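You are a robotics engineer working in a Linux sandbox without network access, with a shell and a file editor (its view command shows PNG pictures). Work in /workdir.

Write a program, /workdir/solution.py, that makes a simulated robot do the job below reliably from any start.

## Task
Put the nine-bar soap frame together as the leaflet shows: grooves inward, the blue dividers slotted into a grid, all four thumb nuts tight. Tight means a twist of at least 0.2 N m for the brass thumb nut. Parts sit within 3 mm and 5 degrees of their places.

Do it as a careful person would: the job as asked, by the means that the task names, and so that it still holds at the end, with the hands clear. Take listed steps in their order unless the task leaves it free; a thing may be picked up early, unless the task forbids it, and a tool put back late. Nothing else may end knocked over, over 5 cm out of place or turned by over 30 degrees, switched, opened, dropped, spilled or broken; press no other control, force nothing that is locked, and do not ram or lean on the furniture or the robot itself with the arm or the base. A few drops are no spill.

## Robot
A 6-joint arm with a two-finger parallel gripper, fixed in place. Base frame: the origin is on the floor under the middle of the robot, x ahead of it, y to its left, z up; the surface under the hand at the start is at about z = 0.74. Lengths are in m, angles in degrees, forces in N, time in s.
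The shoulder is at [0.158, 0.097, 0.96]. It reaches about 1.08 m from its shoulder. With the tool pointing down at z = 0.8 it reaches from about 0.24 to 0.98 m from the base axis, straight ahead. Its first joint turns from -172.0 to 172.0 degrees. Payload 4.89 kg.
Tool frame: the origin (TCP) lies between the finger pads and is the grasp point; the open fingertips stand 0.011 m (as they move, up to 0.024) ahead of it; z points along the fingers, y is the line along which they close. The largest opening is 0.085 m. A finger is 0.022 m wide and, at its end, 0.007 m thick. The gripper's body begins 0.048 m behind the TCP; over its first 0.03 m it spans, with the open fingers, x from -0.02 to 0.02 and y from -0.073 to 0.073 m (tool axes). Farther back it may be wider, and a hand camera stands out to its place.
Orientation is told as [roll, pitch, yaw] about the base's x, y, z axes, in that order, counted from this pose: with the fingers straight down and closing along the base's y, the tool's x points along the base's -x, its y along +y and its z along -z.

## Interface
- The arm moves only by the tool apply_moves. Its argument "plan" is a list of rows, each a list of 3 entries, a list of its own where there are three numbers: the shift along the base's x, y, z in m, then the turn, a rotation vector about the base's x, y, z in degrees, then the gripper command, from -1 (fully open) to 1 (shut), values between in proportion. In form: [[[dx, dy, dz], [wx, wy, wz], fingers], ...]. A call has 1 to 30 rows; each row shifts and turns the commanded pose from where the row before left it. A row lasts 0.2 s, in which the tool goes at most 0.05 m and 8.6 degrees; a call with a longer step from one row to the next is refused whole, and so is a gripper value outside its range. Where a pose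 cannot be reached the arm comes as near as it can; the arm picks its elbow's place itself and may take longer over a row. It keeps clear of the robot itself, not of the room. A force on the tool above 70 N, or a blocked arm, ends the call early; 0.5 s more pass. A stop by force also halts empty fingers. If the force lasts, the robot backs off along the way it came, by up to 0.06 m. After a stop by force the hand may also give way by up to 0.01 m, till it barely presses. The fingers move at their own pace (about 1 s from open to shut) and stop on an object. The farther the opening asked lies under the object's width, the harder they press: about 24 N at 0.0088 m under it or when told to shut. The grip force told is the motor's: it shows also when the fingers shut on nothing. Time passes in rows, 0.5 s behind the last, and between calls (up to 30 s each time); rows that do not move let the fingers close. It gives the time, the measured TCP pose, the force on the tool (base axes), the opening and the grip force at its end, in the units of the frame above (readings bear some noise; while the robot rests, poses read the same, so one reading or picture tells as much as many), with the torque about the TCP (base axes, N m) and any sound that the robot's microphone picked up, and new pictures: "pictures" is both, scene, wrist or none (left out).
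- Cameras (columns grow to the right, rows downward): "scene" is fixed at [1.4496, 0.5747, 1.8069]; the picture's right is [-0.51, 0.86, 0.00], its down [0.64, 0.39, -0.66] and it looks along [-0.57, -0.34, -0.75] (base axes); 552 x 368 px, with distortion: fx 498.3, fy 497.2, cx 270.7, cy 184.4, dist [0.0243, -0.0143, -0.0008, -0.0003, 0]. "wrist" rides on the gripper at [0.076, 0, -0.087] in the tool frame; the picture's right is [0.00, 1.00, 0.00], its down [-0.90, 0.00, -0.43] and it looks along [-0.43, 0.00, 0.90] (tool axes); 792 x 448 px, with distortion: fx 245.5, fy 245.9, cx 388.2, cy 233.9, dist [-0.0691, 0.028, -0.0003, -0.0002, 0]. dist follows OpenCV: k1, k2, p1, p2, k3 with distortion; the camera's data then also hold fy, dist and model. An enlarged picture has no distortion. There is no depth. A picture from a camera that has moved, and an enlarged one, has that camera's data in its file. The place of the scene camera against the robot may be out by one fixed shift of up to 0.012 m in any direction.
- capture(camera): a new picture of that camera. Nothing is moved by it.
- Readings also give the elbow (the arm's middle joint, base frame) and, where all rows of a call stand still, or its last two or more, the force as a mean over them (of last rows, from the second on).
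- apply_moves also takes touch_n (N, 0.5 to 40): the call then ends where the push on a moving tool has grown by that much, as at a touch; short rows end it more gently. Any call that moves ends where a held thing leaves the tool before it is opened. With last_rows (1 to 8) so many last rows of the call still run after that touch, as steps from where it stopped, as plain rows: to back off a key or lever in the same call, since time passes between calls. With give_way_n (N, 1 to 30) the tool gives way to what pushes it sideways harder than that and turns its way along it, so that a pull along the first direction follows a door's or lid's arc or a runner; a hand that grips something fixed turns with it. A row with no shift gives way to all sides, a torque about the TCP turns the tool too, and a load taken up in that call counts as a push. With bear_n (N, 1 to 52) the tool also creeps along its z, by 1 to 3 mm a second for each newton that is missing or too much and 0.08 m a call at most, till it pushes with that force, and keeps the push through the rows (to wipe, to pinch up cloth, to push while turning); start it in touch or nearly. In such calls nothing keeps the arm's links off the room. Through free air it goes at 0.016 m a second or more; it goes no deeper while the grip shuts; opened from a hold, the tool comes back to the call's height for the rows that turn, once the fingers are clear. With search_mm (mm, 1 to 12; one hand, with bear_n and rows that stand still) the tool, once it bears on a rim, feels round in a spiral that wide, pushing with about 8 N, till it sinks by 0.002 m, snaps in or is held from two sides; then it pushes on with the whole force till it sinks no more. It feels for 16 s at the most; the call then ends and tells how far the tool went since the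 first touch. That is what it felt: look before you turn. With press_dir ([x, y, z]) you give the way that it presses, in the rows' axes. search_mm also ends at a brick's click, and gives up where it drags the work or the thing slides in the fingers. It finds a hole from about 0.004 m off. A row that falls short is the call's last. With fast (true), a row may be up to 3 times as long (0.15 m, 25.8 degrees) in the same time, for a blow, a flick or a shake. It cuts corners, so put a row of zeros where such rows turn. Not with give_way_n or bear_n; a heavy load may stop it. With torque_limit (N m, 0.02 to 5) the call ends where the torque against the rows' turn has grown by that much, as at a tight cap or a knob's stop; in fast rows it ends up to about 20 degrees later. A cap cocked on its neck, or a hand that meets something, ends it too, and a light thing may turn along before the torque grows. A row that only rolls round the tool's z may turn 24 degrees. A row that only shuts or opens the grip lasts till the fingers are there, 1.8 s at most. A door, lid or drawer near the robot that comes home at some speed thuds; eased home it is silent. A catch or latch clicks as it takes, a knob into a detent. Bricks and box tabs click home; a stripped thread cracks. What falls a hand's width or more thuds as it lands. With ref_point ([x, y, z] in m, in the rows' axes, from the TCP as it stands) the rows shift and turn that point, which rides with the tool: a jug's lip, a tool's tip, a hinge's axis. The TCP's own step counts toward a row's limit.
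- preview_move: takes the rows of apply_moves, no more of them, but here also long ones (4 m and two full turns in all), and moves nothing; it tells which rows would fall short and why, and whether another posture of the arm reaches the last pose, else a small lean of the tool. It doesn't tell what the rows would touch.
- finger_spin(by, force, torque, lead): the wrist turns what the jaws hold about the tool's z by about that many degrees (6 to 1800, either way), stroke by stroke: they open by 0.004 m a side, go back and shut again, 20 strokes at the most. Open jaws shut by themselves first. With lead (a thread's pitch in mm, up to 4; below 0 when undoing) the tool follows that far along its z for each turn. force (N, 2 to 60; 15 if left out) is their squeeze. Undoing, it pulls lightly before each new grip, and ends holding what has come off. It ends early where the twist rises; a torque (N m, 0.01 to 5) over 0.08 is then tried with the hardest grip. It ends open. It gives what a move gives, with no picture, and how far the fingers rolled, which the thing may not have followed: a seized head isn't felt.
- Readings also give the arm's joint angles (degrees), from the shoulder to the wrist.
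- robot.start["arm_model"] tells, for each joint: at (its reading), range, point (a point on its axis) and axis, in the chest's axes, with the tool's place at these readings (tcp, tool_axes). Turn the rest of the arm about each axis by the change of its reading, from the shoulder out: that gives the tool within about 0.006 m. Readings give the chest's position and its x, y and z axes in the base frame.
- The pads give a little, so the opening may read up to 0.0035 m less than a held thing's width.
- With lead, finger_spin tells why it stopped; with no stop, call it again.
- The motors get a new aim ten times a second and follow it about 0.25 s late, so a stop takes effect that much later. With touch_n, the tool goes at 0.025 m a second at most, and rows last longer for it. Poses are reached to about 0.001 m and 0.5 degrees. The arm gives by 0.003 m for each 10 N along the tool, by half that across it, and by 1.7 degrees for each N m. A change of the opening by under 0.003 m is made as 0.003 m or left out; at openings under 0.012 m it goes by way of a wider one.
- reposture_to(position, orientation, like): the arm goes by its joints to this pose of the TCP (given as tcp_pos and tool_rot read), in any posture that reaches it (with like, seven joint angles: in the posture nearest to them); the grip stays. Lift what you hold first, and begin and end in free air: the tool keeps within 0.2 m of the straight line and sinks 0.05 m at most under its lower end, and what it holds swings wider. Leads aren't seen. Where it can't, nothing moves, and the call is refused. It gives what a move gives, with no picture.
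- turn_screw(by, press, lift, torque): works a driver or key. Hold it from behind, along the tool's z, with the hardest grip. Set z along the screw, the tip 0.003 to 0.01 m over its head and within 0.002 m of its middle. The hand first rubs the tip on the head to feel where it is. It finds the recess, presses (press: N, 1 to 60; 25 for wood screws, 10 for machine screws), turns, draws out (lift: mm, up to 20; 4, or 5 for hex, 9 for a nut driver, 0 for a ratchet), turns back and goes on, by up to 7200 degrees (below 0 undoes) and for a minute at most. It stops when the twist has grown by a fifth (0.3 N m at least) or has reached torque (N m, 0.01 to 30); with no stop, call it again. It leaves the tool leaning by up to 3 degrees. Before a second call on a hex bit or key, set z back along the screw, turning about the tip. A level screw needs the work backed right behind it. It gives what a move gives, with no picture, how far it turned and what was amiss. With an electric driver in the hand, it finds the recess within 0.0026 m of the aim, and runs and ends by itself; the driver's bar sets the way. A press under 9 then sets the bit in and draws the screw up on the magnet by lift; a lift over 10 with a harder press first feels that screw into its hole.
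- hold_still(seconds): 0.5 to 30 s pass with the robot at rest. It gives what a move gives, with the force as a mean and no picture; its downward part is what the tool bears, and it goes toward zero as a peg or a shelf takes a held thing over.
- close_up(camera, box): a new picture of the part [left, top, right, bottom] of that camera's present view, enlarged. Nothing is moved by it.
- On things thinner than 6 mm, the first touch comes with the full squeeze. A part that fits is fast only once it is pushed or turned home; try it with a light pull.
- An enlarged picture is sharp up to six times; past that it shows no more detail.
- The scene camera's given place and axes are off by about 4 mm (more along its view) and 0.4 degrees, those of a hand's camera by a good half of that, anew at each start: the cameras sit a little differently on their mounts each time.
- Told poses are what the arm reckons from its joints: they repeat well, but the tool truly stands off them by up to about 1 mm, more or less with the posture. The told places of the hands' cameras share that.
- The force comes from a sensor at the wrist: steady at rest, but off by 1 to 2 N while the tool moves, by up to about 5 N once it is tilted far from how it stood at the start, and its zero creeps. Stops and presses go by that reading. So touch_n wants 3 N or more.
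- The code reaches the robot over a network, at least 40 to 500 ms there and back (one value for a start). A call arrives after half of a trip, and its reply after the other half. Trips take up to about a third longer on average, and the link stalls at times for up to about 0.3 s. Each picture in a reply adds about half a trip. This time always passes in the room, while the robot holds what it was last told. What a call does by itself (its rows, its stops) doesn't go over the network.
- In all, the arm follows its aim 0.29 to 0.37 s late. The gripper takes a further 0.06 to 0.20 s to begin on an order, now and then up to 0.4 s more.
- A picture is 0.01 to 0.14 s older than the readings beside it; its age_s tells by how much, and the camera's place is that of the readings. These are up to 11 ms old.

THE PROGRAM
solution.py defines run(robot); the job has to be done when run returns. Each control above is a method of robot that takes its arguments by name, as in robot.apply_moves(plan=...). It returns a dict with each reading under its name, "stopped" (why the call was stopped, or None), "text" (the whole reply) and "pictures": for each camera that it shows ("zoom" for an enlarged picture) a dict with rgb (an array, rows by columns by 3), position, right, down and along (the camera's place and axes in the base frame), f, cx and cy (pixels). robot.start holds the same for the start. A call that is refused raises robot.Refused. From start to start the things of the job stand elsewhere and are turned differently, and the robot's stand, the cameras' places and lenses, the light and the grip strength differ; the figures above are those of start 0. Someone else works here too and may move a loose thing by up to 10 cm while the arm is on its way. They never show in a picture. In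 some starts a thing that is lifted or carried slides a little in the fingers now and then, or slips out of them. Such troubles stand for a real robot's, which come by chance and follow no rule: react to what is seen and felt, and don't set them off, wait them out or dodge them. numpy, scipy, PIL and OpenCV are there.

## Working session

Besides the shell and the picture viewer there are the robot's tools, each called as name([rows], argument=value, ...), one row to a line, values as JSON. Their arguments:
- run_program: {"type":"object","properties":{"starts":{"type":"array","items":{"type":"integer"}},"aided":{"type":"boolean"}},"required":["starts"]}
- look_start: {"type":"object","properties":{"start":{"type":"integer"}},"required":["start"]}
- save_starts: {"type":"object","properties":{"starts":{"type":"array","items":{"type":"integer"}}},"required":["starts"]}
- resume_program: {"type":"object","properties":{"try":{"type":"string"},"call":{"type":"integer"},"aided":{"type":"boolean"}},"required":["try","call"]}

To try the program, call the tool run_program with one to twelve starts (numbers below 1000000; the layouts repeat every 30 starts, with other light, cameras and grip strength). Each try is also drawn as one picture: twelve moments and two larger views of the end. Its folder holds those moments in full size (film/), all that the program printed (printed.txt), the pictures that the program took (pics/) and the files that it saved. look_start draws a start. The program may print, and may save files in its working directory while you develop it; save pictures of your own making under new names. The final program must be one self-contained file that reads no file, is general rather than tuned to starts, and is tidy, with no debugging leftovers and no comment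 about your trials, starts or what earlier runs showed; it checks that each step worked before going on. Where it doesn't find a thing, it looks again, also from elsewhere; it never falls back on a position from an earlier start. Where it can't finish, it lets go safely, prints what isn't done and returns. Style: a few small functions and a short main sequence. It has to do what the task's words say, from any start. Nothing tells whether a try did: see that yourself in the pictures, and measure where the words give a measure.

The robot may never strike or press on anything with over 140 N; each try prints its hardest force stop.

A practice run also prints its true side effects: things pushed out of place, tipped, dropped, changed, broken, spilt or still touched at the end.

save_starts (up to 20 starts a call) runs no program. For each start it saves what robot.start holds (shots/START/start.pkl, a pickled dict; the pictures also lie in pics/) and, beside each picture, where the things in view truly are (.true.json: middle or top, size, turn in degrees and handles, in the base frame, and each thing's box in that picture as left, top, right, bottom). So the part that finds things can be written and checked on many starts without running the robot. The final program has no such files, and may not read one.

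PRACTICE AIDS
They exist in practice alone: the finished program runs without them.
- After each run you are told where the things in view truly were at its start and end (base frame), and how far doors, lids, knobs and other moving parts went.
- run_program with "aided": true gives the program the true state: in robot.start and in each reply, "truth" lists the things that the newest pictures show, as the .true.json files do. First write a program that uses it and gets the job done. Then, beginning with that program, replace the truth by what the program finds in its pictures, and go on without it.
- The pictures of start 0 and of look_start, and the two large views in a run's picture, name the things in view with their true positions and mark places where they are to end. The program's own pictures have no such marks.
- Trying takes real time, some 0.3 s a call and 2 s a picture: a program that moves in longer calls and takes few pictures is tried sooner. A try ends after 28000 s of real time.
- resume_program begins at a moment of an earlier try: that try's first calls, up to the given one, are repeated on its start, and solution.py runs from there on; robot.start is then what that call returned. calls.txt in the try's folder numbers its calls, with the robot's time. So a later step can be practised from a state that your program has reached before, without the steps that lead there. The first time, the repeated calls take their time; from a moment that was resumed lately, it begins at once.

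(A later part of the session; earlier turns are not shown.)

```bash
cd /workdir; ls; ls dev; wc -l dev/p*.py
```

```text
dev
lay.py
lg.sh
mont.py
pic_at.py
pics
runs
shots
slides.py
solution.py
start0
summ.py
summ.txt
truthlib.py
base0.npy
build.py
fake.py
lib.py
mount0.npy
p1_geom.py
p2_shapes.py
p3_vision.py
p4_arm.py
p5_cam.py
p6_plan.py
p7_bench.py
p8_job.py
pic.py
t1.py
t2.py
t3.py
t4.py
t5.py
t6.py
t7.py
t8.py
t9.py
x_log.py
x_q.py
x_survey.py
  108 dev/p1_geom.py
  127 dev/p2_shapes.py
  224 dev/p3_vision.py
  164 dev/p4_arm.py
   43 dev/p5_cam.py
   84 dev/p6_plan.py
  212 dev/p7_bench.py
  359 dev/p8_job.py
   25 dev/pic.py
 1346 total
```

```bash
cd /workdir/dev; cat p1_geom.py p2_shapes.py
```

```text
"""Assembles the nine-bar soap frame: long walls, end walls, dividers, thumb nuts.

Every part is found by fitting its known edges to camera pictures. Poses are 4x4 matrices in the
robot's base frame; a part's own frame lies in the middle of its top face, x along its length and
y toward its grooves.
"""
import re
from dataclasses import dataclass
from itertools import product

import cv2
import numpy as np
from scipy.ndimage import gaussian_filter1d, map_coordinates
from scipy.spatial import cKDTree
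from scipy.spatial.transform import Rotation

MM = 0.001
TABLE_Z = 0.74
UP = np.array([0.0, 0.0, 1.0])


# ---------------------------------------------------------------- poses

def pose(position=(0, 0, 0), turn=(0, 0, 0)):
    """The pose with this position and this rotation vector in degrees."""
    matrix = np.eye(4)
    matrix[:3, :3] = Rotation.from_rotvec(turn, degrees=True).as_matrix()
    matrix[:3, 3] = position
    return matrix


def level(x, y, z, yaw=0.0):
    return pose((x, y, z), (0, 0, yaw))


def moved(matrix, shift, turn=(0, 0, 0)):
    """The pose shifted, and turned about its own origin, along the base's axes."""
    return pose(place_of(matrix) + shift, turn) @ pose(-place_of(matrix)) @ matrix


def place_of(matrix):
    return matrix[:3, 3]


def turn_of(matrix):
    return Rotation.from_matrix(matrix[:3, :3]).as_rotvec(degrees=True)


def yaw_of(matrix):
    return np.degrees(np.arctan2(matrix[1, 0], matrix[0, 0]))


def tilt_of(matrix):
    return np.degrees(np.arccos(np.clip(abs(matrix[2, 2]), 0, 1)))


def carry(matrix, points):
    return np.asarray(points) @ matrix[:3, :3].T + matrix[:3, 3]


def inverse(matrix):
    return np.linalg.inv(matrix)


def unit(vectors):
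    return vectors / (np.linalg.norm(vectors, axis=-1, keepdims=True) + 1e-12)


def dot(a, b):
    return np.sum(a * b, axis=-1)


def through(corners, step):
    """Points, at most a step apart, along the line through the corners."""
    corners = np.asarray(corners, float)
    return np.vstack([np.linspace(a, b, int(np.linalg.norm(b - a) / step) + 2) for a, b in zip(corners, corners[1:])])


def wrapped(angle, period=360.0):
    return (angle + period / 2) % period - period / 2


@dataclass
class Box:
    """A solid block: the pose of its middle and its half sizes."""
    pose: np.ndarray
    half: np.ndarray

    def distance(self, points):
        beyond = np.abs(carry(inverse(self.pose), points)) - self.half
        return np.linalg.norm(np.maximum(beyond, 0), axis=-1) + np.minimum(beyond.max(axis=-1), 0)

    def hides(self, eye, points):
        """Which of the points lie behind the block, seen from the eye."""
        back = inverse(self.pose)
        start = carry(back, eye)
        ray = carry(back, points) - start + 1e-12
        ends = np.stack([(-self.half - start) / ray, (self.half - start) / ray])
        enter, leave = ends.min(axis=0).max(axis=-1), ends.max(axis=0).min(axis=-1)
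        return (enter < leave) & (leave > 0) & (enter < 1 - 4 * MM / np.linalg.norm(ray, axis=-1))


def block(frame, xs, ys, zs):
    """The block that spans these ranges, in mm, along the axes of the frame."""
    spans = np.array([xs, ys, zs]) * MM
    return Box(frame @ pose(spans.mean(axis=1)), np.abs(spans[:, 1] - spans[:, 0]) / 2)


# ---------------------------------------------------------------- the parts of the kit (mm)

STUDS = [(x, y) for x in (-131, 131) for y in (-88, 88)]
STUD_HEIGHT, THREAD, PITCH = 62, 6.5, 1.0
TIGHT = 0.3  # N m: half as much again as a thumb nut needs
BRIGHT, DARK = (0.33, 0.34, 0.33), (-0.33, -0.34, -0.33)
PALE_BLUE, BLUE, BRASS, PINK = (-0.25, 0.25, 1.0), (-1.0, 0.0, 1.0), (0.8, 0.5, -1.0), (1.0, -2.0, 1.0)


def edge(a, b, rounding=0.0, face=UP):
    """Sample rows [point, direction, outward, face normal, rounding] of the edge from a to b.

    The face lies to the left of the edge, seen along its normal from outside.
    """
    a, b = np.array(a, float), np.array(b, float)
    count = max(4, int(np.linalg.norm(b - a) / 3))
    along = unit(b - a)
    points = a + np.linspace(0, 1, count + 2)[1:-1, None] * (b - a)
    rest = np.concatenate([along, np.cross(along, face), face, [rounding * MM]])
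    return np.hstack([points * MM, np.tile(rest, (count, 1))])


def outline(corners, rounding=0.0):
    """The edges of a top face with these corners, given anticlockwise."""
    return np.vstack([edge((*a, 0), (*b, 0), rounding) for a, b in zip(corners, corners[1:] + corners[:1])])


def circle(centre, radius, count, rounding=0.0, hole=False, face=UP):
    angles = np.linspace(0, 2 * np.pi, count, endpoint=False)
    spokes = np.stack([np.cos(angles), np.sin(angles), 0 * angles], axis=1)
    outward = -spokes if hole else spokes
    return np.hstack([(centre + radius * spokes) * MM, np.cross(face, outward), outward,
                      np.tile([*face, rounding * MM], (count, 1))])


def strip_top(left, right, left_rounding, right_rounding):
    """The edges of a stretch of a divider's top between two chamfered ends."""
    return np.vstack([edge((left + 2, -1.5, 0), (right - 2, -1.5, 0), 0.2),
                      edge((right - 2, 1.5, 0), (left + 2, 1.5, 0), 0.2),
                      edge((right, -1.5, 0), (right, 1.5, 0), right_rounding),
                      edge((left, 1.5, 0), (left, -1.5, 0), left_rounding)])


def rectangle(left, right, width):
    return [(left, -width / 2), (right, -width / 2), (right, width / 2), (left, width / 2)]


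def grooved(length, width, grooves):
    """The corners of a wall's top, with grooves (middle, width, depth) in its +y side."""
    corners = rectangle(-length / 2, length / 2, width)
    for middle, wide, deep in sorted(grooves + [(-m, w, d) for m, w, d in grooves], reverse=True):
        corners[-1:-1] = [(middle + wide / 2, width / 2), (middle + wide / 2, width / 2 - deep),
                          (middle - wide / 2, width / 2 - deep), (middle - wide / 2, width / 2)]
    return corners


@dataclass(eq=False)
class Shape:
    """A kind of part.

    Each of its colours weighs the channels so that it may be brighter than what borders it. rest is the
    height of its top as it waits on the table, and entry how far it goes down from first meeting the frame.
    """
    name: str
    size: tuple
    colours: tuple
    edges: np.ndarray
    rest: float
    seats: list = ()
    entry: float = 0.0


def opposite_seats(x, y, z, yaw):
    return [level(0, 0, 0, side) @ level(x * MM, y * MM, z * MM, yaw) for side in (0, 180)]


BASE = Shape("frame base", (290, 200, 16), (DARK,),
             np.vstack([outline(rectangle(-145, 145, 200), 1.0),
                        *(circle((x, y, STUD_HEIGHT), 2.0, 16, hole=True) for x, y in STUDS)]), 16)
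LONG_WALL = Shape("long wall", (290, 20, 50), (BRIGHT,),
                  np.vstack([outline(grooved(290, 20, [(112.5, 16.5, 5), (35, 4.6, 4)]), 0.4),
                             *(circle((x, 0, 0), 3.75, 16, hole=True) for x in (-131, 131))]),
                  50, opposite_seats(0, -88, 50, 0), 62)
END_WALL = Shape("end wall", (164, 15, 50), (BRIGHT,), outline(grooved(164, 15, [(26, 4.6, 4)]), 0.4),
                 50, opposite_seats(112.5, 0, 50, 90), 50)
LONG_DIVIDER = Shape("long divider", (216, 3, 64), (PALE_BLUE, BLUE),
                     np.vstack([strip_top(-108, -37.3, 3, 2.2), strip_top(-32.7, 32.7, 2.2, 2.2),
                                strip_top(37.3, 108, 2.2, 3)]), 72, opposite_seats(0, -26, 64, 0), 50)
SHORT_DIVIDER = Shape("short divider", (162, 3, 64), (PALE_BLUE, BLUE), strip_top(-81, 81, 3, 3),
                      72, opposite_seats(35, 0, 64, 90), 64)
NUT = Shape("thumb nut", (26, 26, 16), (BRASS, BRIGHT),
            np.vstack([circle((0, 0, 0), 12.7, 48, 1.4), circle((0, 0, 0), 3.3, 24, hole=True)]),
            16, [level(x * MM, y * MM, 66 * MM) for x, y in STUDS], 12)
LEAFLET_FOOT = Shape("leaflet's foot", (420, 2, 2), (BRIGHT,), edge((-210, 0, 0), (210, 0, 0)), 0)
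LEAFLET = Shape("leaflet", (500, 297, 2), (), None, 0)
LEAFLET_SLOPE, SOAP_HEIGHT = 63, 60

WALLS, DIVIDERS = (LONG_WALL, END_WALL), (LONG_DIVIDER, SHORT_DIVIDER)
KIT = (*WALLS, *DIVIDERS, NUT)


@dataclass(eq=False)
class Part:
    """A thing of the kit.

    While it is held, grip is its pose in the tool's frame and home the pose it was taken from.
    Once it has been fitted, seat is its pose on the base.
    """
    shape: Shape
    pose: np.ndarray
    grip: np.ndarray = None
    home: np.ndarray = None
    seat: np.ndarray = None

    def box(self):
        length, width, height = self.shape.size
        return block(self.pose, (-length / 2, length / 2), (-width / 2, width / 2), (-height, 0))

    def top(self, step=3):
        """A grid of points on its top face."""
        xs, ys = (np.linspace(-size / 2, size / 2, int(size / step) + 2) * MM for size in self.shape.size[:2])
        return carry(self.pose, list(product(xs, ys, [0])))

    def corners(self, margin, heights=(0,)):
        """The corners of its top face, widened by the margin, at these heights over it (mm)."""
        xs, ys = ((-size / 2 - margin, size / 2 + margin) for size in self.shape.size[:2])
        return carry(self.pose, np.array(list(product(xs, ys, heights))) * MM)
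```

```bash
cd /workdir/dev; cat p3_vision.py
```

```text
# ---------------------------------------------------------------- fitting edges to pictures

class View:
    """A picture with its camera; mount is the correction of the camera's told pose."""

    def __init__(self, picture, mount=None, blockers=()):
        self.image = np.asarray(picture["rgb"], np.float32)
        self.told = np.eye(4)
        self.told[:3, :3] = Rotation.from_matrix(
            np.column_stack([picture[axis] for axis in ("right", "down", "along")])).as_matrix()
        self.told[:3, 3] = picture["position"]
        self.mount = np.eye(4) if mount is None else mount
        self.focal = np.array([picture["f"], picture.get("fy", picture["f"])])
        self.centre = np.array([picture["cx"], picture["cy"]]) - 0.5
        self.lens = picture.get("dist", np.zeros(5))
        self.blockers = list(blockers)

    @property
    def pose(self):
        return self.told @ self.mount

    def pixels(self, points):
        local = carry(inverse(self.pose), points)
        depth = np.maximum(local[..., 2], 1e-3)
        x, y = np.clip(local[..., 0] / depth, -3, 3), np.clip(local[..., 1] / depth, -3, 3)
        k1, k2, p1, p2, k3 = self.lens
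        r2 = x * x + y * y
        inner = np.minimum(r2, 3.5)
        gain = 1 + inner * (k1 + inner * (k2 + inner * k3))
        bent = np.stack([x * gain + 2 * p1 * x * y + p2 * (r2 + 2 * x * x),
                         y * gain + 2 * p2 * x * y + p1 * (r2 + 2 * y * y)], axis=-1)
        return self.centre + self.focal * bent

    def shows(self, points, others=()):
        pixels = self.pixels(points)
        shown = np.all((pixels > 3) & (pixels < np.array(self.image.shape[1::-1]) - 4), axis=-1)
        for box in [*self.blockers, *others]:
            shown &= ~box.hides(place_of(self.pose), points)
        return shown


def seen_edges(view, part, others):
    """The part's edge samples in this view: points in its frame, pixels, and pixels per m outward."""
    points, along, outward, face, rounding = np.split(part.shape.edges, [3, 6, 9, 12], axis=1)
    ray = unit(carry(inverse(part.pose), place_of(view.pose)) - points)
    across = unit(np.cross(along, ray))
    flank = dot(ray, outward) > 0
    points = points - rounding * (outward + face) + rounding * np.where(flank[:, None], unit(outward + face), across)
    placed = carry(part.pose, points)
    keep = view.shows(placed, others) & (dot(ray, face) > 0.15) & ~(flank & (rounding[:, 0] > 0.9 * MM))
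    pixels = view.pixels(placed)
    tangent = unit(view.pixels(carry(part.pose, points + 0.1 * MM * along)) - pixels)
    step = (view.pixels(carry(part.pose, points + 0.1 * MM * across)) - pixels) / (0.1 * MM)
    step -= dot(step, tangent)[:, None] * tangent
    return points[keep], pixels[keep], step[keep]


def edge_profiles(view, colour, pixels, normals, offsets):
    """How steeply the colour falls at these offsets, in pixels, across each edge sample."""
    grey = view.image @ np.float32(colour)
    line = pixels[:, None] + offsets[:, None] * normals[:, None]
    aside = normals[:, None, ::-1] * (1, -1)
    values = np.mean([map_coordinates(grey, (line + k * aside).T[::-1], order=1, mode="nearest").T
                      for k in (-1, 0, 1)], axis=0)
    return -2 * gaussian_filter1d(values, 1.6, axis=1, order=1, mode="nearest")


def find_edges(view, part, others, reach):
    """Where the picture has the part's edges, searched within reach (m) of where they should be."""
    points, pixels, step = seen_edges(view, part, others)
    if len(points) == 0:
        return points, pixels, step, np.zeros(0)
    normals, span = unit(step), np.maximum(np.linalg.norm(step, axis=1) * reach, 1.5)[:, None]
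    offsets = np.arange(-np.ceil(span.max()) - 1, np.ceil(span.max()) + 1.1, 0.5)
    fall = np.max([edge_profiles(view, colour, pixels, normals, offsets) for colour in part.shape.colours], axis=0)
    left, middle, right = fall[:, :-2], fall[:, 1:-1], fall[:, 2:]
    peaks = (middle >= left) & (middle > right) & (np.abs(offsets[1:-1]) <= span)
    merit = np.where(peaks, np.sqrt(np.maximum(middle, 0)) * (1 - 0.6 * (offsets[1:-1] / span) ** 2), 0)
    rows, best = np.arange(len(points)), merit.argmax(axis=1)
    left, middle, right = left[rows, best], middle[rows, best], right[rows, best]
    offset = offsets[best + 1] + 0.25 * (left - right) / np.minimum(left - 2 * middle + right, -1e-6)
    trust = np.where(merit[rows, best] > 0, np.clip((middle - 1.5) / 5, 0, 1), 0)
    return points, pixels + np.clip(offset, -span[:, 0], span[:, 0])[:, None] * normals, step, trust


def nudge(change):
    """The small pose given as three shifts in mm and three turns in degrees."""
    return pose(change[:3] * MM, change[3:])


def change_of(matrix):
    return np.concatenate([place_of(matrix) / MM, turn_of(matrix)])


def edge_equations(view, part, others, reach):
    """Misfits in mm, their weights, and their slopes for a nudge of the part and of the camera."""
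    points, found, step, trust = find_edges(view, part, others, reach)
    placed, gauge = carry(part.pose, points), step / (dot(step, step)[:, None] * MM)
    pixels = view.pixels(placed)
    misfit = dot(found - pixels, gauge)
    slope = np.stack([dot(view.pixels(placed + 0.01 * MM * axis) - pixels, gauge) / 0.01 for axis in np.eye(3)], axis=1)
    slopes = []
    for frame in (part.pose, view.pose):
        local = slope @ frame[:3, :3]
        slopes.append(np.hstack([local, np.radians(np.cross(carry(inverse(frame), placed) / MM, local))]))
    pixel_size = np.linalg.norm(gauge, axis=1)
    limit = np.maximum(reach / MM, 1.2 * pixel_size)
    weight = trust * np.maximum(1 - (misfit / limit) ** 2, 0) ** 2
    return misfit, weight, 1 / (0.3 ** 2 + pixel_size ** 2), slopes[0], -slopes[1]


def all_equations(views, parts, others, reach):
    for view, part in product(views, parts):
        hiding = [*others, *(other.box() for other in parts if other is not part)]
        yield part, edge_equations(view, part, hiding, reach)


def match_of(views, parts, others=()):
    """The shares of the lengthwise and of the crosswise edges, as far as in view, that the views bear out."""
    hits, crosswise = [], []
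    for _, (_, weight, _, slopes, _) in all_equations(views, parts, others, 1.3 * MM):
        hits.extend(weight > 0.2)
        crosswise.extend(np.abs(slopes[:, 0]) > np.abs(slopes[:, 1]))
    hits, crosswise = np.array(hits, bool), np.array(crosswise, bool)
    return np.array([hits[group].mean() for group in (~crosswise, crosswise) if group.sum() >= 4] or [0.0])


def fit(views, parts, spread, reach=2 * MM, others=(), calibrate=False):
    """Moves the parts, as one rigid body, onto their edges in the views.

    spread tells how far (mm and degrees, about the first part's axes) they may lie from their present
    pose. With calibrate the camera's mount is fitted too. Returns how well they match in the end.
    """
    start, mount = parts[0].pose, views[0].mount
    prior = 1 / np.concatenate([spread, [3, 3, 3, 0.4, 0.4, 0.4] if calibrate else [1e-4] * 6]) ** 2
    for now in np.geomspace(reach, 0.5 * MM, 6)[[0, 0, 1, 2, 3, 4, 5]]:
        normal = np.diag(prior)
        pull = -prior * np.concatenate([change_of(inverse(start) @ parts[0].pose),
                                        change_of(inverse(mount) @ views[0].mount)])
        for part, (misfit, weight, sharpness, of_part, of_camera) in all_equations(views, parts, others, now):
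            slopes = np.hstack([of_part @ adjoint(inverse(part.pose) @ parts[0].pose), of_camera])
            normal += slopes.T @ (slopes * (weight * sharpness)[:, None])
            pull += slopes.T @ (misfit * weight * sharpness)
        change = np.linalg.solve(normal, pull)
        motion = parts[0].pose @ nudge(change[:6]) @ inverse(parts[0].pose)
        for part in parts:
            part.pose = motion @ part.pose
        for view in views if calibrate else ():
            view.mount = view.mount @ nudge(change[6:])
    return match_of(views, parts, others)


def adjoint(matrix):
    """Tells a nudge about one frame as a nudge about another; matrix is the first seen from the second."""
    rotation = matrix[:3, :3]
    lever = np.radians(np.cross(place_of(matrix) / MM, rotation.T).T)
    return np.block([[rotation, lever], [np.zeros((3, 3)), rotation]])


# ---------------------------------------------------------------- searching pictures for a part

def grid_about(centre, half, step, z):
    offsets = np.arange(-round(half / step), round(half / step) + 1) * step
    xs, ys = np.meshgrid(centre[0] + offsets, centre[1] + offsets)
    return np.stack([xs, ys, np.full_like(xs, z)], axis=-1)


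def from_above(view, points):
    """The view's colours at a grid of points."""
    pixels = view.pixels(points).astype(np.float32)
    shrink = np.linalg.norm(np.diff(pixels[len(pixels) // 2], axis=0), axis=1)[len(pixels) // 2]
    image = cv2.GaussianBlur(view.image, (0, 0), max(0.4 * shrink, 0.3))
    return cv2.remap(image, pixels[..., 0], pixels[..., 1], cv2.INTER_LINEAR)


def edge_field(views, colour, points, others):
    """For a level grid of points: the direction in which the colour falls there, up to length 1."""
    total, count = 0, 0
    for view in views:
        grey = cv2.GaussianBlur(from_above(view, points) @ np.float32(colour), (0, 0), 0.8)
        fall = -np.stack(np.gradient(grey)[::-1], axis=-1)
        shown = view.shows(points, others)[..., None]
        total = total + shown * fall / (np.linalg.norm(fall, axis=-1, keepdims=True) + 4)
        count = count + shown
    return np.float32(total / np.maximum(count, 1))


def edge_stencil(edges, yaw, step):
    """A two-channel kernel that averages an edge field along these edges, turned by yaw."""
    edges, turn = edges[edges[:, 2] == 0], level(0, 0, 0, yaw)[:2, :2]
    spots, outward = edges[:, :2] @ turn.T / step, edges[:, 6:8] @ turn.T
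    half = np.ceil(np.abs(spots).max(axis=0)).astype(int) + 1
    stencil = np.zeros((2 * half[1] + 1, 2 * half[0] + 1, 2), np.float32)
    low = np.floor(spots).astype(int)
    for corner in product((0, 1), repeat=2):
        share = np.prod(1 - np.abs(spots - low - corner), axis=1, keepdims=True)
        np.add.at(stencil, tuple((low + corner + half).T[::-1]), share * outward / len(edges))
    return stencil


def search(views, shape, centre, half, step, z=None, others=(), yaws=None, most=6):
    """The likeliest level poses of a shape within half (m) of the centre, as (score, Part), best first."""
    z = TABLE_Z + shape.rest * MM if z is None else z
    radius = shape.size[0] * MM / 2
    points = grid_about(centre, half + radius, step, z)
    field = edge_field(views, shape.colours[0], points, others)
    if yaws is None:
        yaws = [0.0] if shape is NUT else np.arange(0, 180, np.degrees(1.5 * step / radius))
    best, best_yaw = np.full(points.shape[:2], -1.0), np.zeros(points.shape[:2])
    for yaw in yaws:
        stencil = edge_stencil(shape.edges, yaw, step)
        score = sum(cv2.filter2D(field[..., k], -1, stencil[..., k], borderType=cv2.BORDER_CONSTANT) for k in (0, 1))
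        best_yaw[score > best] = yaw
        best = np.maximum(best, score)
    best[np.abs(points[..., :2] - centre[:2]).max(axis=-1) > half] = -1
    found = []
    while len(found) < most and best.max() > 0:
        spot = np.unravel_index(best.argmax(), best.shape)
        part = Part(shape, level(*points[spot], best_yaw[spot]))
        found.append((best[spot], part))
        best[part.box().distance(points) < 12 * MM] = -1
    return found
```

```bash
cd /workdir/dev; cat p4_arm.py p5_cam.py p6_plan.py
```

```text
# ---------------------------------------------------------------- the arm

POINTING_DOWN = pose(turn=(0, 180, 0))
UPPER_ARM, FOREARM, WRIST_ASIDE, WRIST_AHEAD, HAND_LENGTH = 0.425, 0.392, 0.134, 0.1, 0.242
LINK_RADIUS, ROLL_RANGE = 0.042, 169
CLEAR_Z, TRAVEL_Z, OVER_LEAFLET_Z = 0.85, 0.9, 1.08


def hand_down(position, yaw, lean=(0, 0, 0)):
    """The tool's pose with the fingers down, leant by a rotation vector and then turned by yaw."""
    return level(*position, yaw) @ pose(turn=lean) @ POINTING_DOWN


def yaw_and_lean(tool):
    lean = unit(np.cross(-UP, tool[:3, 2])) * tilt_of(tool)
    yaw = yaw_of(pose(turn=-lean) @ tool @ POINTING_DOWN)
    return yaw, carry(level(0, 0, 0, -yaw), lean)


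@dataclass
class Posture:
    """How the arm stands for a pose of the tool."""
    slack: float
    swing: float
    roll: float
    links: np.ndarray

    def is_possible(self):
        return 5 * MM < self.slack < 0.62 and abs(self.swing) < 165 and abs(self.roll) < ROLL_RANGE

    def ease(self):
        return self.is_possible(), -abs(self.roll)


class Arm:
    """Moves the robot and keeps its last readings."""

    def __init__(self, robot):
        self.robot, self.reply = robot, robot.start
        self.shoulder = np.add(robot.start["chest position"], robot.start["arm_model"]["point"][0])
        self.aim, self.opening = self.tool, 0.03

    @property
    def tool(self):
        turn = Rotation.from_euler("xyz", self.reply["tool_rot"], degrees=True).as_rotvec(degrees=True)
        return pose(self.reply["tcp_pos"], turn) @ POINTING_DOWN

    @property
    def width(self):
        return self.reply["grip_width"]

    def posture(self, tool):
        """The reach left over, the first and last joint's angles, and points along the forearm and wrist."""
        ahead, fingers = tool[:3, 2], tool[:3, 1]
        centre = place_of(tool) - HAND_LENGTH * ahead
        x, y, _ = centre - self.shoulder
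        swing = np.arctan2(y, x) - np.arcsin(min(WRIST_ASIDE / np.hypot(x, y), 1))
        aside = np.array([-np.sin(swing), np.cos(swing), 0])
        outward = unit(np.cross(ahead, aside))
        knee = centre - WRIST_AHEAD * outward
        hinge = knee - WRIST_ASIDE * aside
        span = np.linalg.norm(hinge - self.shoulder)
        line = (hinge - self.shoulder) / span
        foot = (span ** 2 + UPPER_ARM ** 2 - FOREARM ** 2) / (2 * span)
        elbow = self.shoulder + foot * line + np.sqrt(max(UPPER_ARM ** 2 - foot ** 2, 0)) * np.cross(line, aside)
        roll = np.arctan2(fingers @ outward, fingers @ np.cross(outward, ahead))
        links = through([elbow, hinge, knee - 0.15 * aside, knee, centre, centre + 0.14 * ahead], 0.02)
        return Posture(UPPER_ARM + FOREARM - span, np.degrees(swing), np.degrees(roll), links)

    def drawn_in(self, tool, slack=10 * MM):
        """The pose, drawn toward the shoulder till the arm has this much reach left over."""
        while self.posture(tool).slack < slack:
            tool = moved(tool, 2 * MM * unit((self.shoulder - place_of(tool)) * (1, 1, 0)))
        return tool

    def within_reach(self, tool):
        """The pose, drawn in and turned as far as the arm needs."""
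        tool = self.drawn_in(tool)
        roll = self.posture(tool).roll
        return tool @ pose(turn=(0, 0, np.clip(roll, -ROLL_RANGE, ROLL_RANGE) - roll))

    def path(self, start, goal, step=0.04):
        """Poses along a line, as straight as the arm reaches; the hand turns the way that its last joint allows."""
        ends = []
        for tool in (start, goal):
            (yaw, lean), posture = yaw_and_lean(tool), self.posture(tool)
            free_yaw = posture.swing - posture.roll
            ends.append(np.array([*place_of(tool), free_yaw + wrapped(yaw - free_yaw), *lean]))
        change = ends[1] - ends[0]
        count = max(np.linalg.norm(change[:3]) / step, (abs(change[3]) + np.linalg.norm(change[4:])) / 8)
        between = [hand_down(v[:3], v[3], v[4:]) for v in np.linspace(*ends, int(count) + 2)[1:-1]]
        return [*(self.drawn_in(tool, 2 * MM) for tool in between), goal]

    def follow(self, poses, openings=None, **options):
        """Goes through the poses, with these openings of the fingers. Returns why it stopped early, or None."""
        rows = []
        for goal, self.opening in zip(poses, openings or len(poses) * [self.opening]):
            shift, turn = place_of(goal) - place_of(self.aim), turn_of(goal @ inverse(self.aim))
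            count = int(max(np.linalg.norm(shift) / 0.049, np.linalg.norm(turn) / 8.5)) + 1
            shift, turn = np.round(shift / count, 4), np.round(turn / count, 2)
            rows += count * [[shift.tolist(), turn.tolist(), float(np.clip(1 - self.opening / 0.0425, -1, 1))]]
            self.aim = moved(self.aim, count * shift, count * turn)
        for first in range(0, len(rows), 30):
            self.reply = self.robot.apply_moves(plan=rows[first:first + 30], **options)
            if self.reply["stopped"]:
                self.aim = self.tool
                return self.reply["stopped"]
        return None

    def move(self, *goals, step=0.04, **options):
        """Goes from goal to goal. Returns why it did not get to the last, or None."""
        poses = [self.aim]
        for goal in goals:
            poses += self.path(poses[-1], goal, step)
        stopped = self.follow(poses[1:] + 2 * poses[-1:], **options)
        off = change_of(inverse(self.aim) @ self.tool)
        if np.linalg.norm(off[:3]) > 4 or np.linalg.norm(off[3:]) > 2:
            self.aim, stopped = self.tool, stopped or "it fell short"
            note('SHORT', off)  #DBG
        return stopped

    def settle(self, goal, tolerance=(0.2, 0.2, 1.0, 0.11, 0.11, 0.11)):
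        """Brings the tool to the goal within the tolerance (mm and degrees, in its own axes).

        The motors make no step under 1 mm or half a degree, and so each move ends a little off, by
        chance. An axis that is off is stepped away and back till it lands well; the others stay put.
        """
        self.move(goal)
        for attempt in range(24):
            off = change_of(inverse(goal) @ self.tool)
            wrong = np.abs(off) > np.multiply(tolerance, 1 + attempt / 24)
            if not wrong.any():
                break
            aim = self.aim @ nudge(-0.3 * off * wrong)
            away = aim @ nudge(np.multiply(wrong, (2, 2, -2, 1.1, 1.1, 1.1)) * (1 + attempt * 0.13 % 0.5))
            self.follow([moved(away, 4 * MM * wrong[4] * UP), aim, aim, aim])
        note('settle', attempt, off)  #DBG

    def set_opening(self, opening):
        self.opening = opening
        return self.follow([self.aim])

    def rise_to(self, height, step=0.04):
        """Goes up to this height: straight, as far as the arm reaches."""
        way = max(height - self.aim[2, 3], 0)
        rises = [*np.linspace(0, way, int(way / step) + 2)[1:], way, way]
        self.follow([self.within_reach(moved(self.aim, rise * UP)) for rise in rises])

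    def press(self, force):
        """Pushes along the fingers with this force, giving way to the sides."""
        self.follow(20 * [self.aim], bear_n=force, give_way_n=2)
        self.aim = self.tool
        note('press', self.reply['tcp_pos'], self.reply['ft_force'], self.reply['stopped'])  #DBG

    def spin(self, torque):
        """Screws on what stands between the fingers. Returns the twist at which it stopped, in N m, or 0."""
        self.reply = self.robot.finger_spin(by=1800, force=50, torque=torque, lead=PITCH)
        self.aim, self.opening = self.tool, self.width
        note('spin', self.reply['fingers rolled'], self.reply['strokes'], self.reply['stopped'], self.reply['tcp_pos'], self.reply['tool_rot'], self.width)  #DBG
        why = self.reply["stopped"] or ""
        slipped_at = re.search(r"([\d.]+) N m", why)
        return torque if "torque asked" in why else float(slipped_at[1]) if slipped_at else 0.0


# ---------------------------------------------------------------- the hand's camera

class Eye:
    """The camera on the hand, with the correction of its mount."""

    def __init__(self, arm):
        self.arm, self.mount = arm, np.eye(4)
        self.picture = arm.robot.start["pictures"]["wrist"]
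        self.seat = inverse(arm.tool) @ View(self.picture).told

    def tool_in(self, view):
        return view.told @ inverse(self.seat)

    def look(self, points=None):
        """An enlarged picture of these points, or of all that lies ahead of the fingers."""
        height, width = self.picture["rgb"].shape[:2]
        box = np.array([0, 0, width, 0.8 * height])
        if points is not None:
            plain = View(self.picture, self.mount)
            plain.told = self.arm.tool @ self.seat
            pixels = plain.pixels(points)
            low, high = np.clip([pixels.min(axis=0) - 12, pixels.max(axis=0) + 12], box[:2], box[2:])
            size = np.maximum(high - low, (width / 6, height / 6))
            corner = np.clip((low + high - size) / 2, 0, (width, height) - size)
            box = np.concatenate([corner, corner + size])
        reply = self.arm.robot.close_up(camera="wrist", box=[int(v) for v in box])
        view = View(reply["pictures"]["zoom"], self.mount)
        # The camera's told place is not quite in step with the tool's; what counts is the tool's.
        view.told = moved(view.told, place_of(self.arm.tool) - place_of(self.tool_in(view)))
        view.blockers = hand_blocks(self.tool_in(view), self.arm.width)
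        return view


def hand_blocks(tool, opening):
    """Blocks that cover the gripper."""
    gap, tip = opening / MM / 2, 25
    blocks = [block(tool, (-24, 24), (-75, 75), (-75, -45))]
    for side in (-1, 1):
        blocks += [block(tool, (-13, 13), (side * (gap - 1), side * (gap + 11)), (-20, tip)),
                   block(tool, (-21, 21), (side * min(gap - 1, 12), side * (gap + 42)), (-45, -14))]
    return blocks


# ---------------------------------------------------------------- choosing a grasp

GRASP_DEPTH = {LONG_WALL: 10, END_WALL: 10, LONG_DIVIDER: 8, SHORT_DIVIDER: 8, NUT: -12}
LIFT = 0.065


def fingertip(gap):
    """How far (mm) the fingertips stand ahead of the TCP when each is this far from the middle."""
    return np.sqrt(57 ** 2 - (gap - 5) ** 2) - 32.5


def hand_points(opening):
    """Points on the outside of the gripper and its camera, in the tool's frame."""
    gap = opening / MM / 2
    tip = fingertip(gap)
    finger = through([(11, gap, tip), (11, gap + 7, tip), (11, gap + 13, tip - 37), (20, gap + 31, tip - 48),
                      (20, gap + 31, tip - 58), (20, 68, -75), (38, 45, -95)], 4)
    camera = list(product(range(56, 100, 8), range(-32, 40, 8), [-72]))
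    return np.vstack([camera, *(finger * (x, y, 1) for x in (-1, -0.5, 0, 0.5, 1) for y in (-1, 1))]) * MM


@dataclass
class Grasp:
    """The tool's pose and opening for taking a part, and how far it is from a plain grasp."""
    tool: np.ndarray
    opening: float
    cost: float

    def backed(self, distance):
        return self.tool @ pose((0, 0, -distance))


def grasp_of(part, yaw, along=0, tip=0, rake=0):
    """The grasp from above, shifted along the part, leant across it by tip and along it by rake.

    A tipped grasp hooks the part's upper edge, and the closing fingers tip the part over into line.
    """
    half, angle = part.shape.size[1] / 2, np.radians(abs(tip))
    depth = GRASP_DEPTH[part.shape] - 0.4 * abs(tip) - 0.2 * abs(rake)
    aside = 0.25 * abs(tip)
    gap = max(half + aside + 6, (2 * half + 4 + (22 + depth) * np.sin(angle)) / np.cos(angle) - half - aside)
    side = np.sign(tip)
    hand = (level(0, 0, 0, yaw) @ pose((along * MM, side * half * MM, 0), (tip, 0, 0))
            @ pose((0, -side * (half + aside) * MM, -depth * MM), (0, rake, 0)) @ POINTING_DOWN)
    note_choice = (yaw, along, tip, rake)  #DBG
    grasp = Grasp(part.pose @ hand, 2 * gap * MM, abs(tip) + 0.7 * abs(rake) + 0.2 * abs(along))  #DBG
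    grasp.choice = note_choice  #DBG
    return grasp  #DBG
    return Grasp(part.pose @ hand, 2 * gap * MM, abs(tip) + 0.7 * abs(rake) + 0.2 * abs(along))


def grasps_of(part):
    if part.shape is NUT:
        choices = product(range(0, 360, 15), [0], [0], range(-35, 36, 5))
    elif part.shape in WALLS:
        choices = product((0, 180), range(-45, 46, 15), range(-44, 45, 4), range(-30, 31, 6))
    else:
        choices = product((0, 180), [-15 if part.shape is LONG_DIVIDER else 0], [0], range(-21, 22, 3))
    return [grasp_of(part, *choice) for choice in choices]


def clearance(arm, tool, opening, obstacles):
    """How far the hand and the wrist keep from a tree of obstacle points and from the table."""
    hand = carry(tool, hand_points(opening))
    return min(obstacles.query(hand, distance_upper_bound=0.02)[0].min(), 3 * (hand[:, 2].min() - TABLE_Z),
               obstacles.query(arm.posture(tool).links, distance_upper_bound=0.07)[0].min() - LINK_RADIUS - 5 * MM)


def best_grasp(arm, grasps, obstacles, surcharge):
    """The cheapest grasp that the arm reaches, with its surcharge and a price on tight spots, or None."""
    best, least = None, np.inf
    for grasp in sorted(grasps, key=lambda grasp: grasp.cost):
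        if grasp.cost >= least:
            break
        tools = [grasp.backed(distance) for distance in (0, 0.03, LIFT)]
        if all(arm.posture(tool).is_possible() for tool in tools):
            room = min(clearance(arm, tool, grasp.opening, obstacles) for tool in tools) / MM
            grasp.cost += surcharge(grasp.tool) + 0.5 * max(12 - room, 0) + 10 * max(6 - room, 0)
            if grasp.cost < least:
                best, least = grasp, grasp.cost
                best.room = room  #DBG
    return best
```

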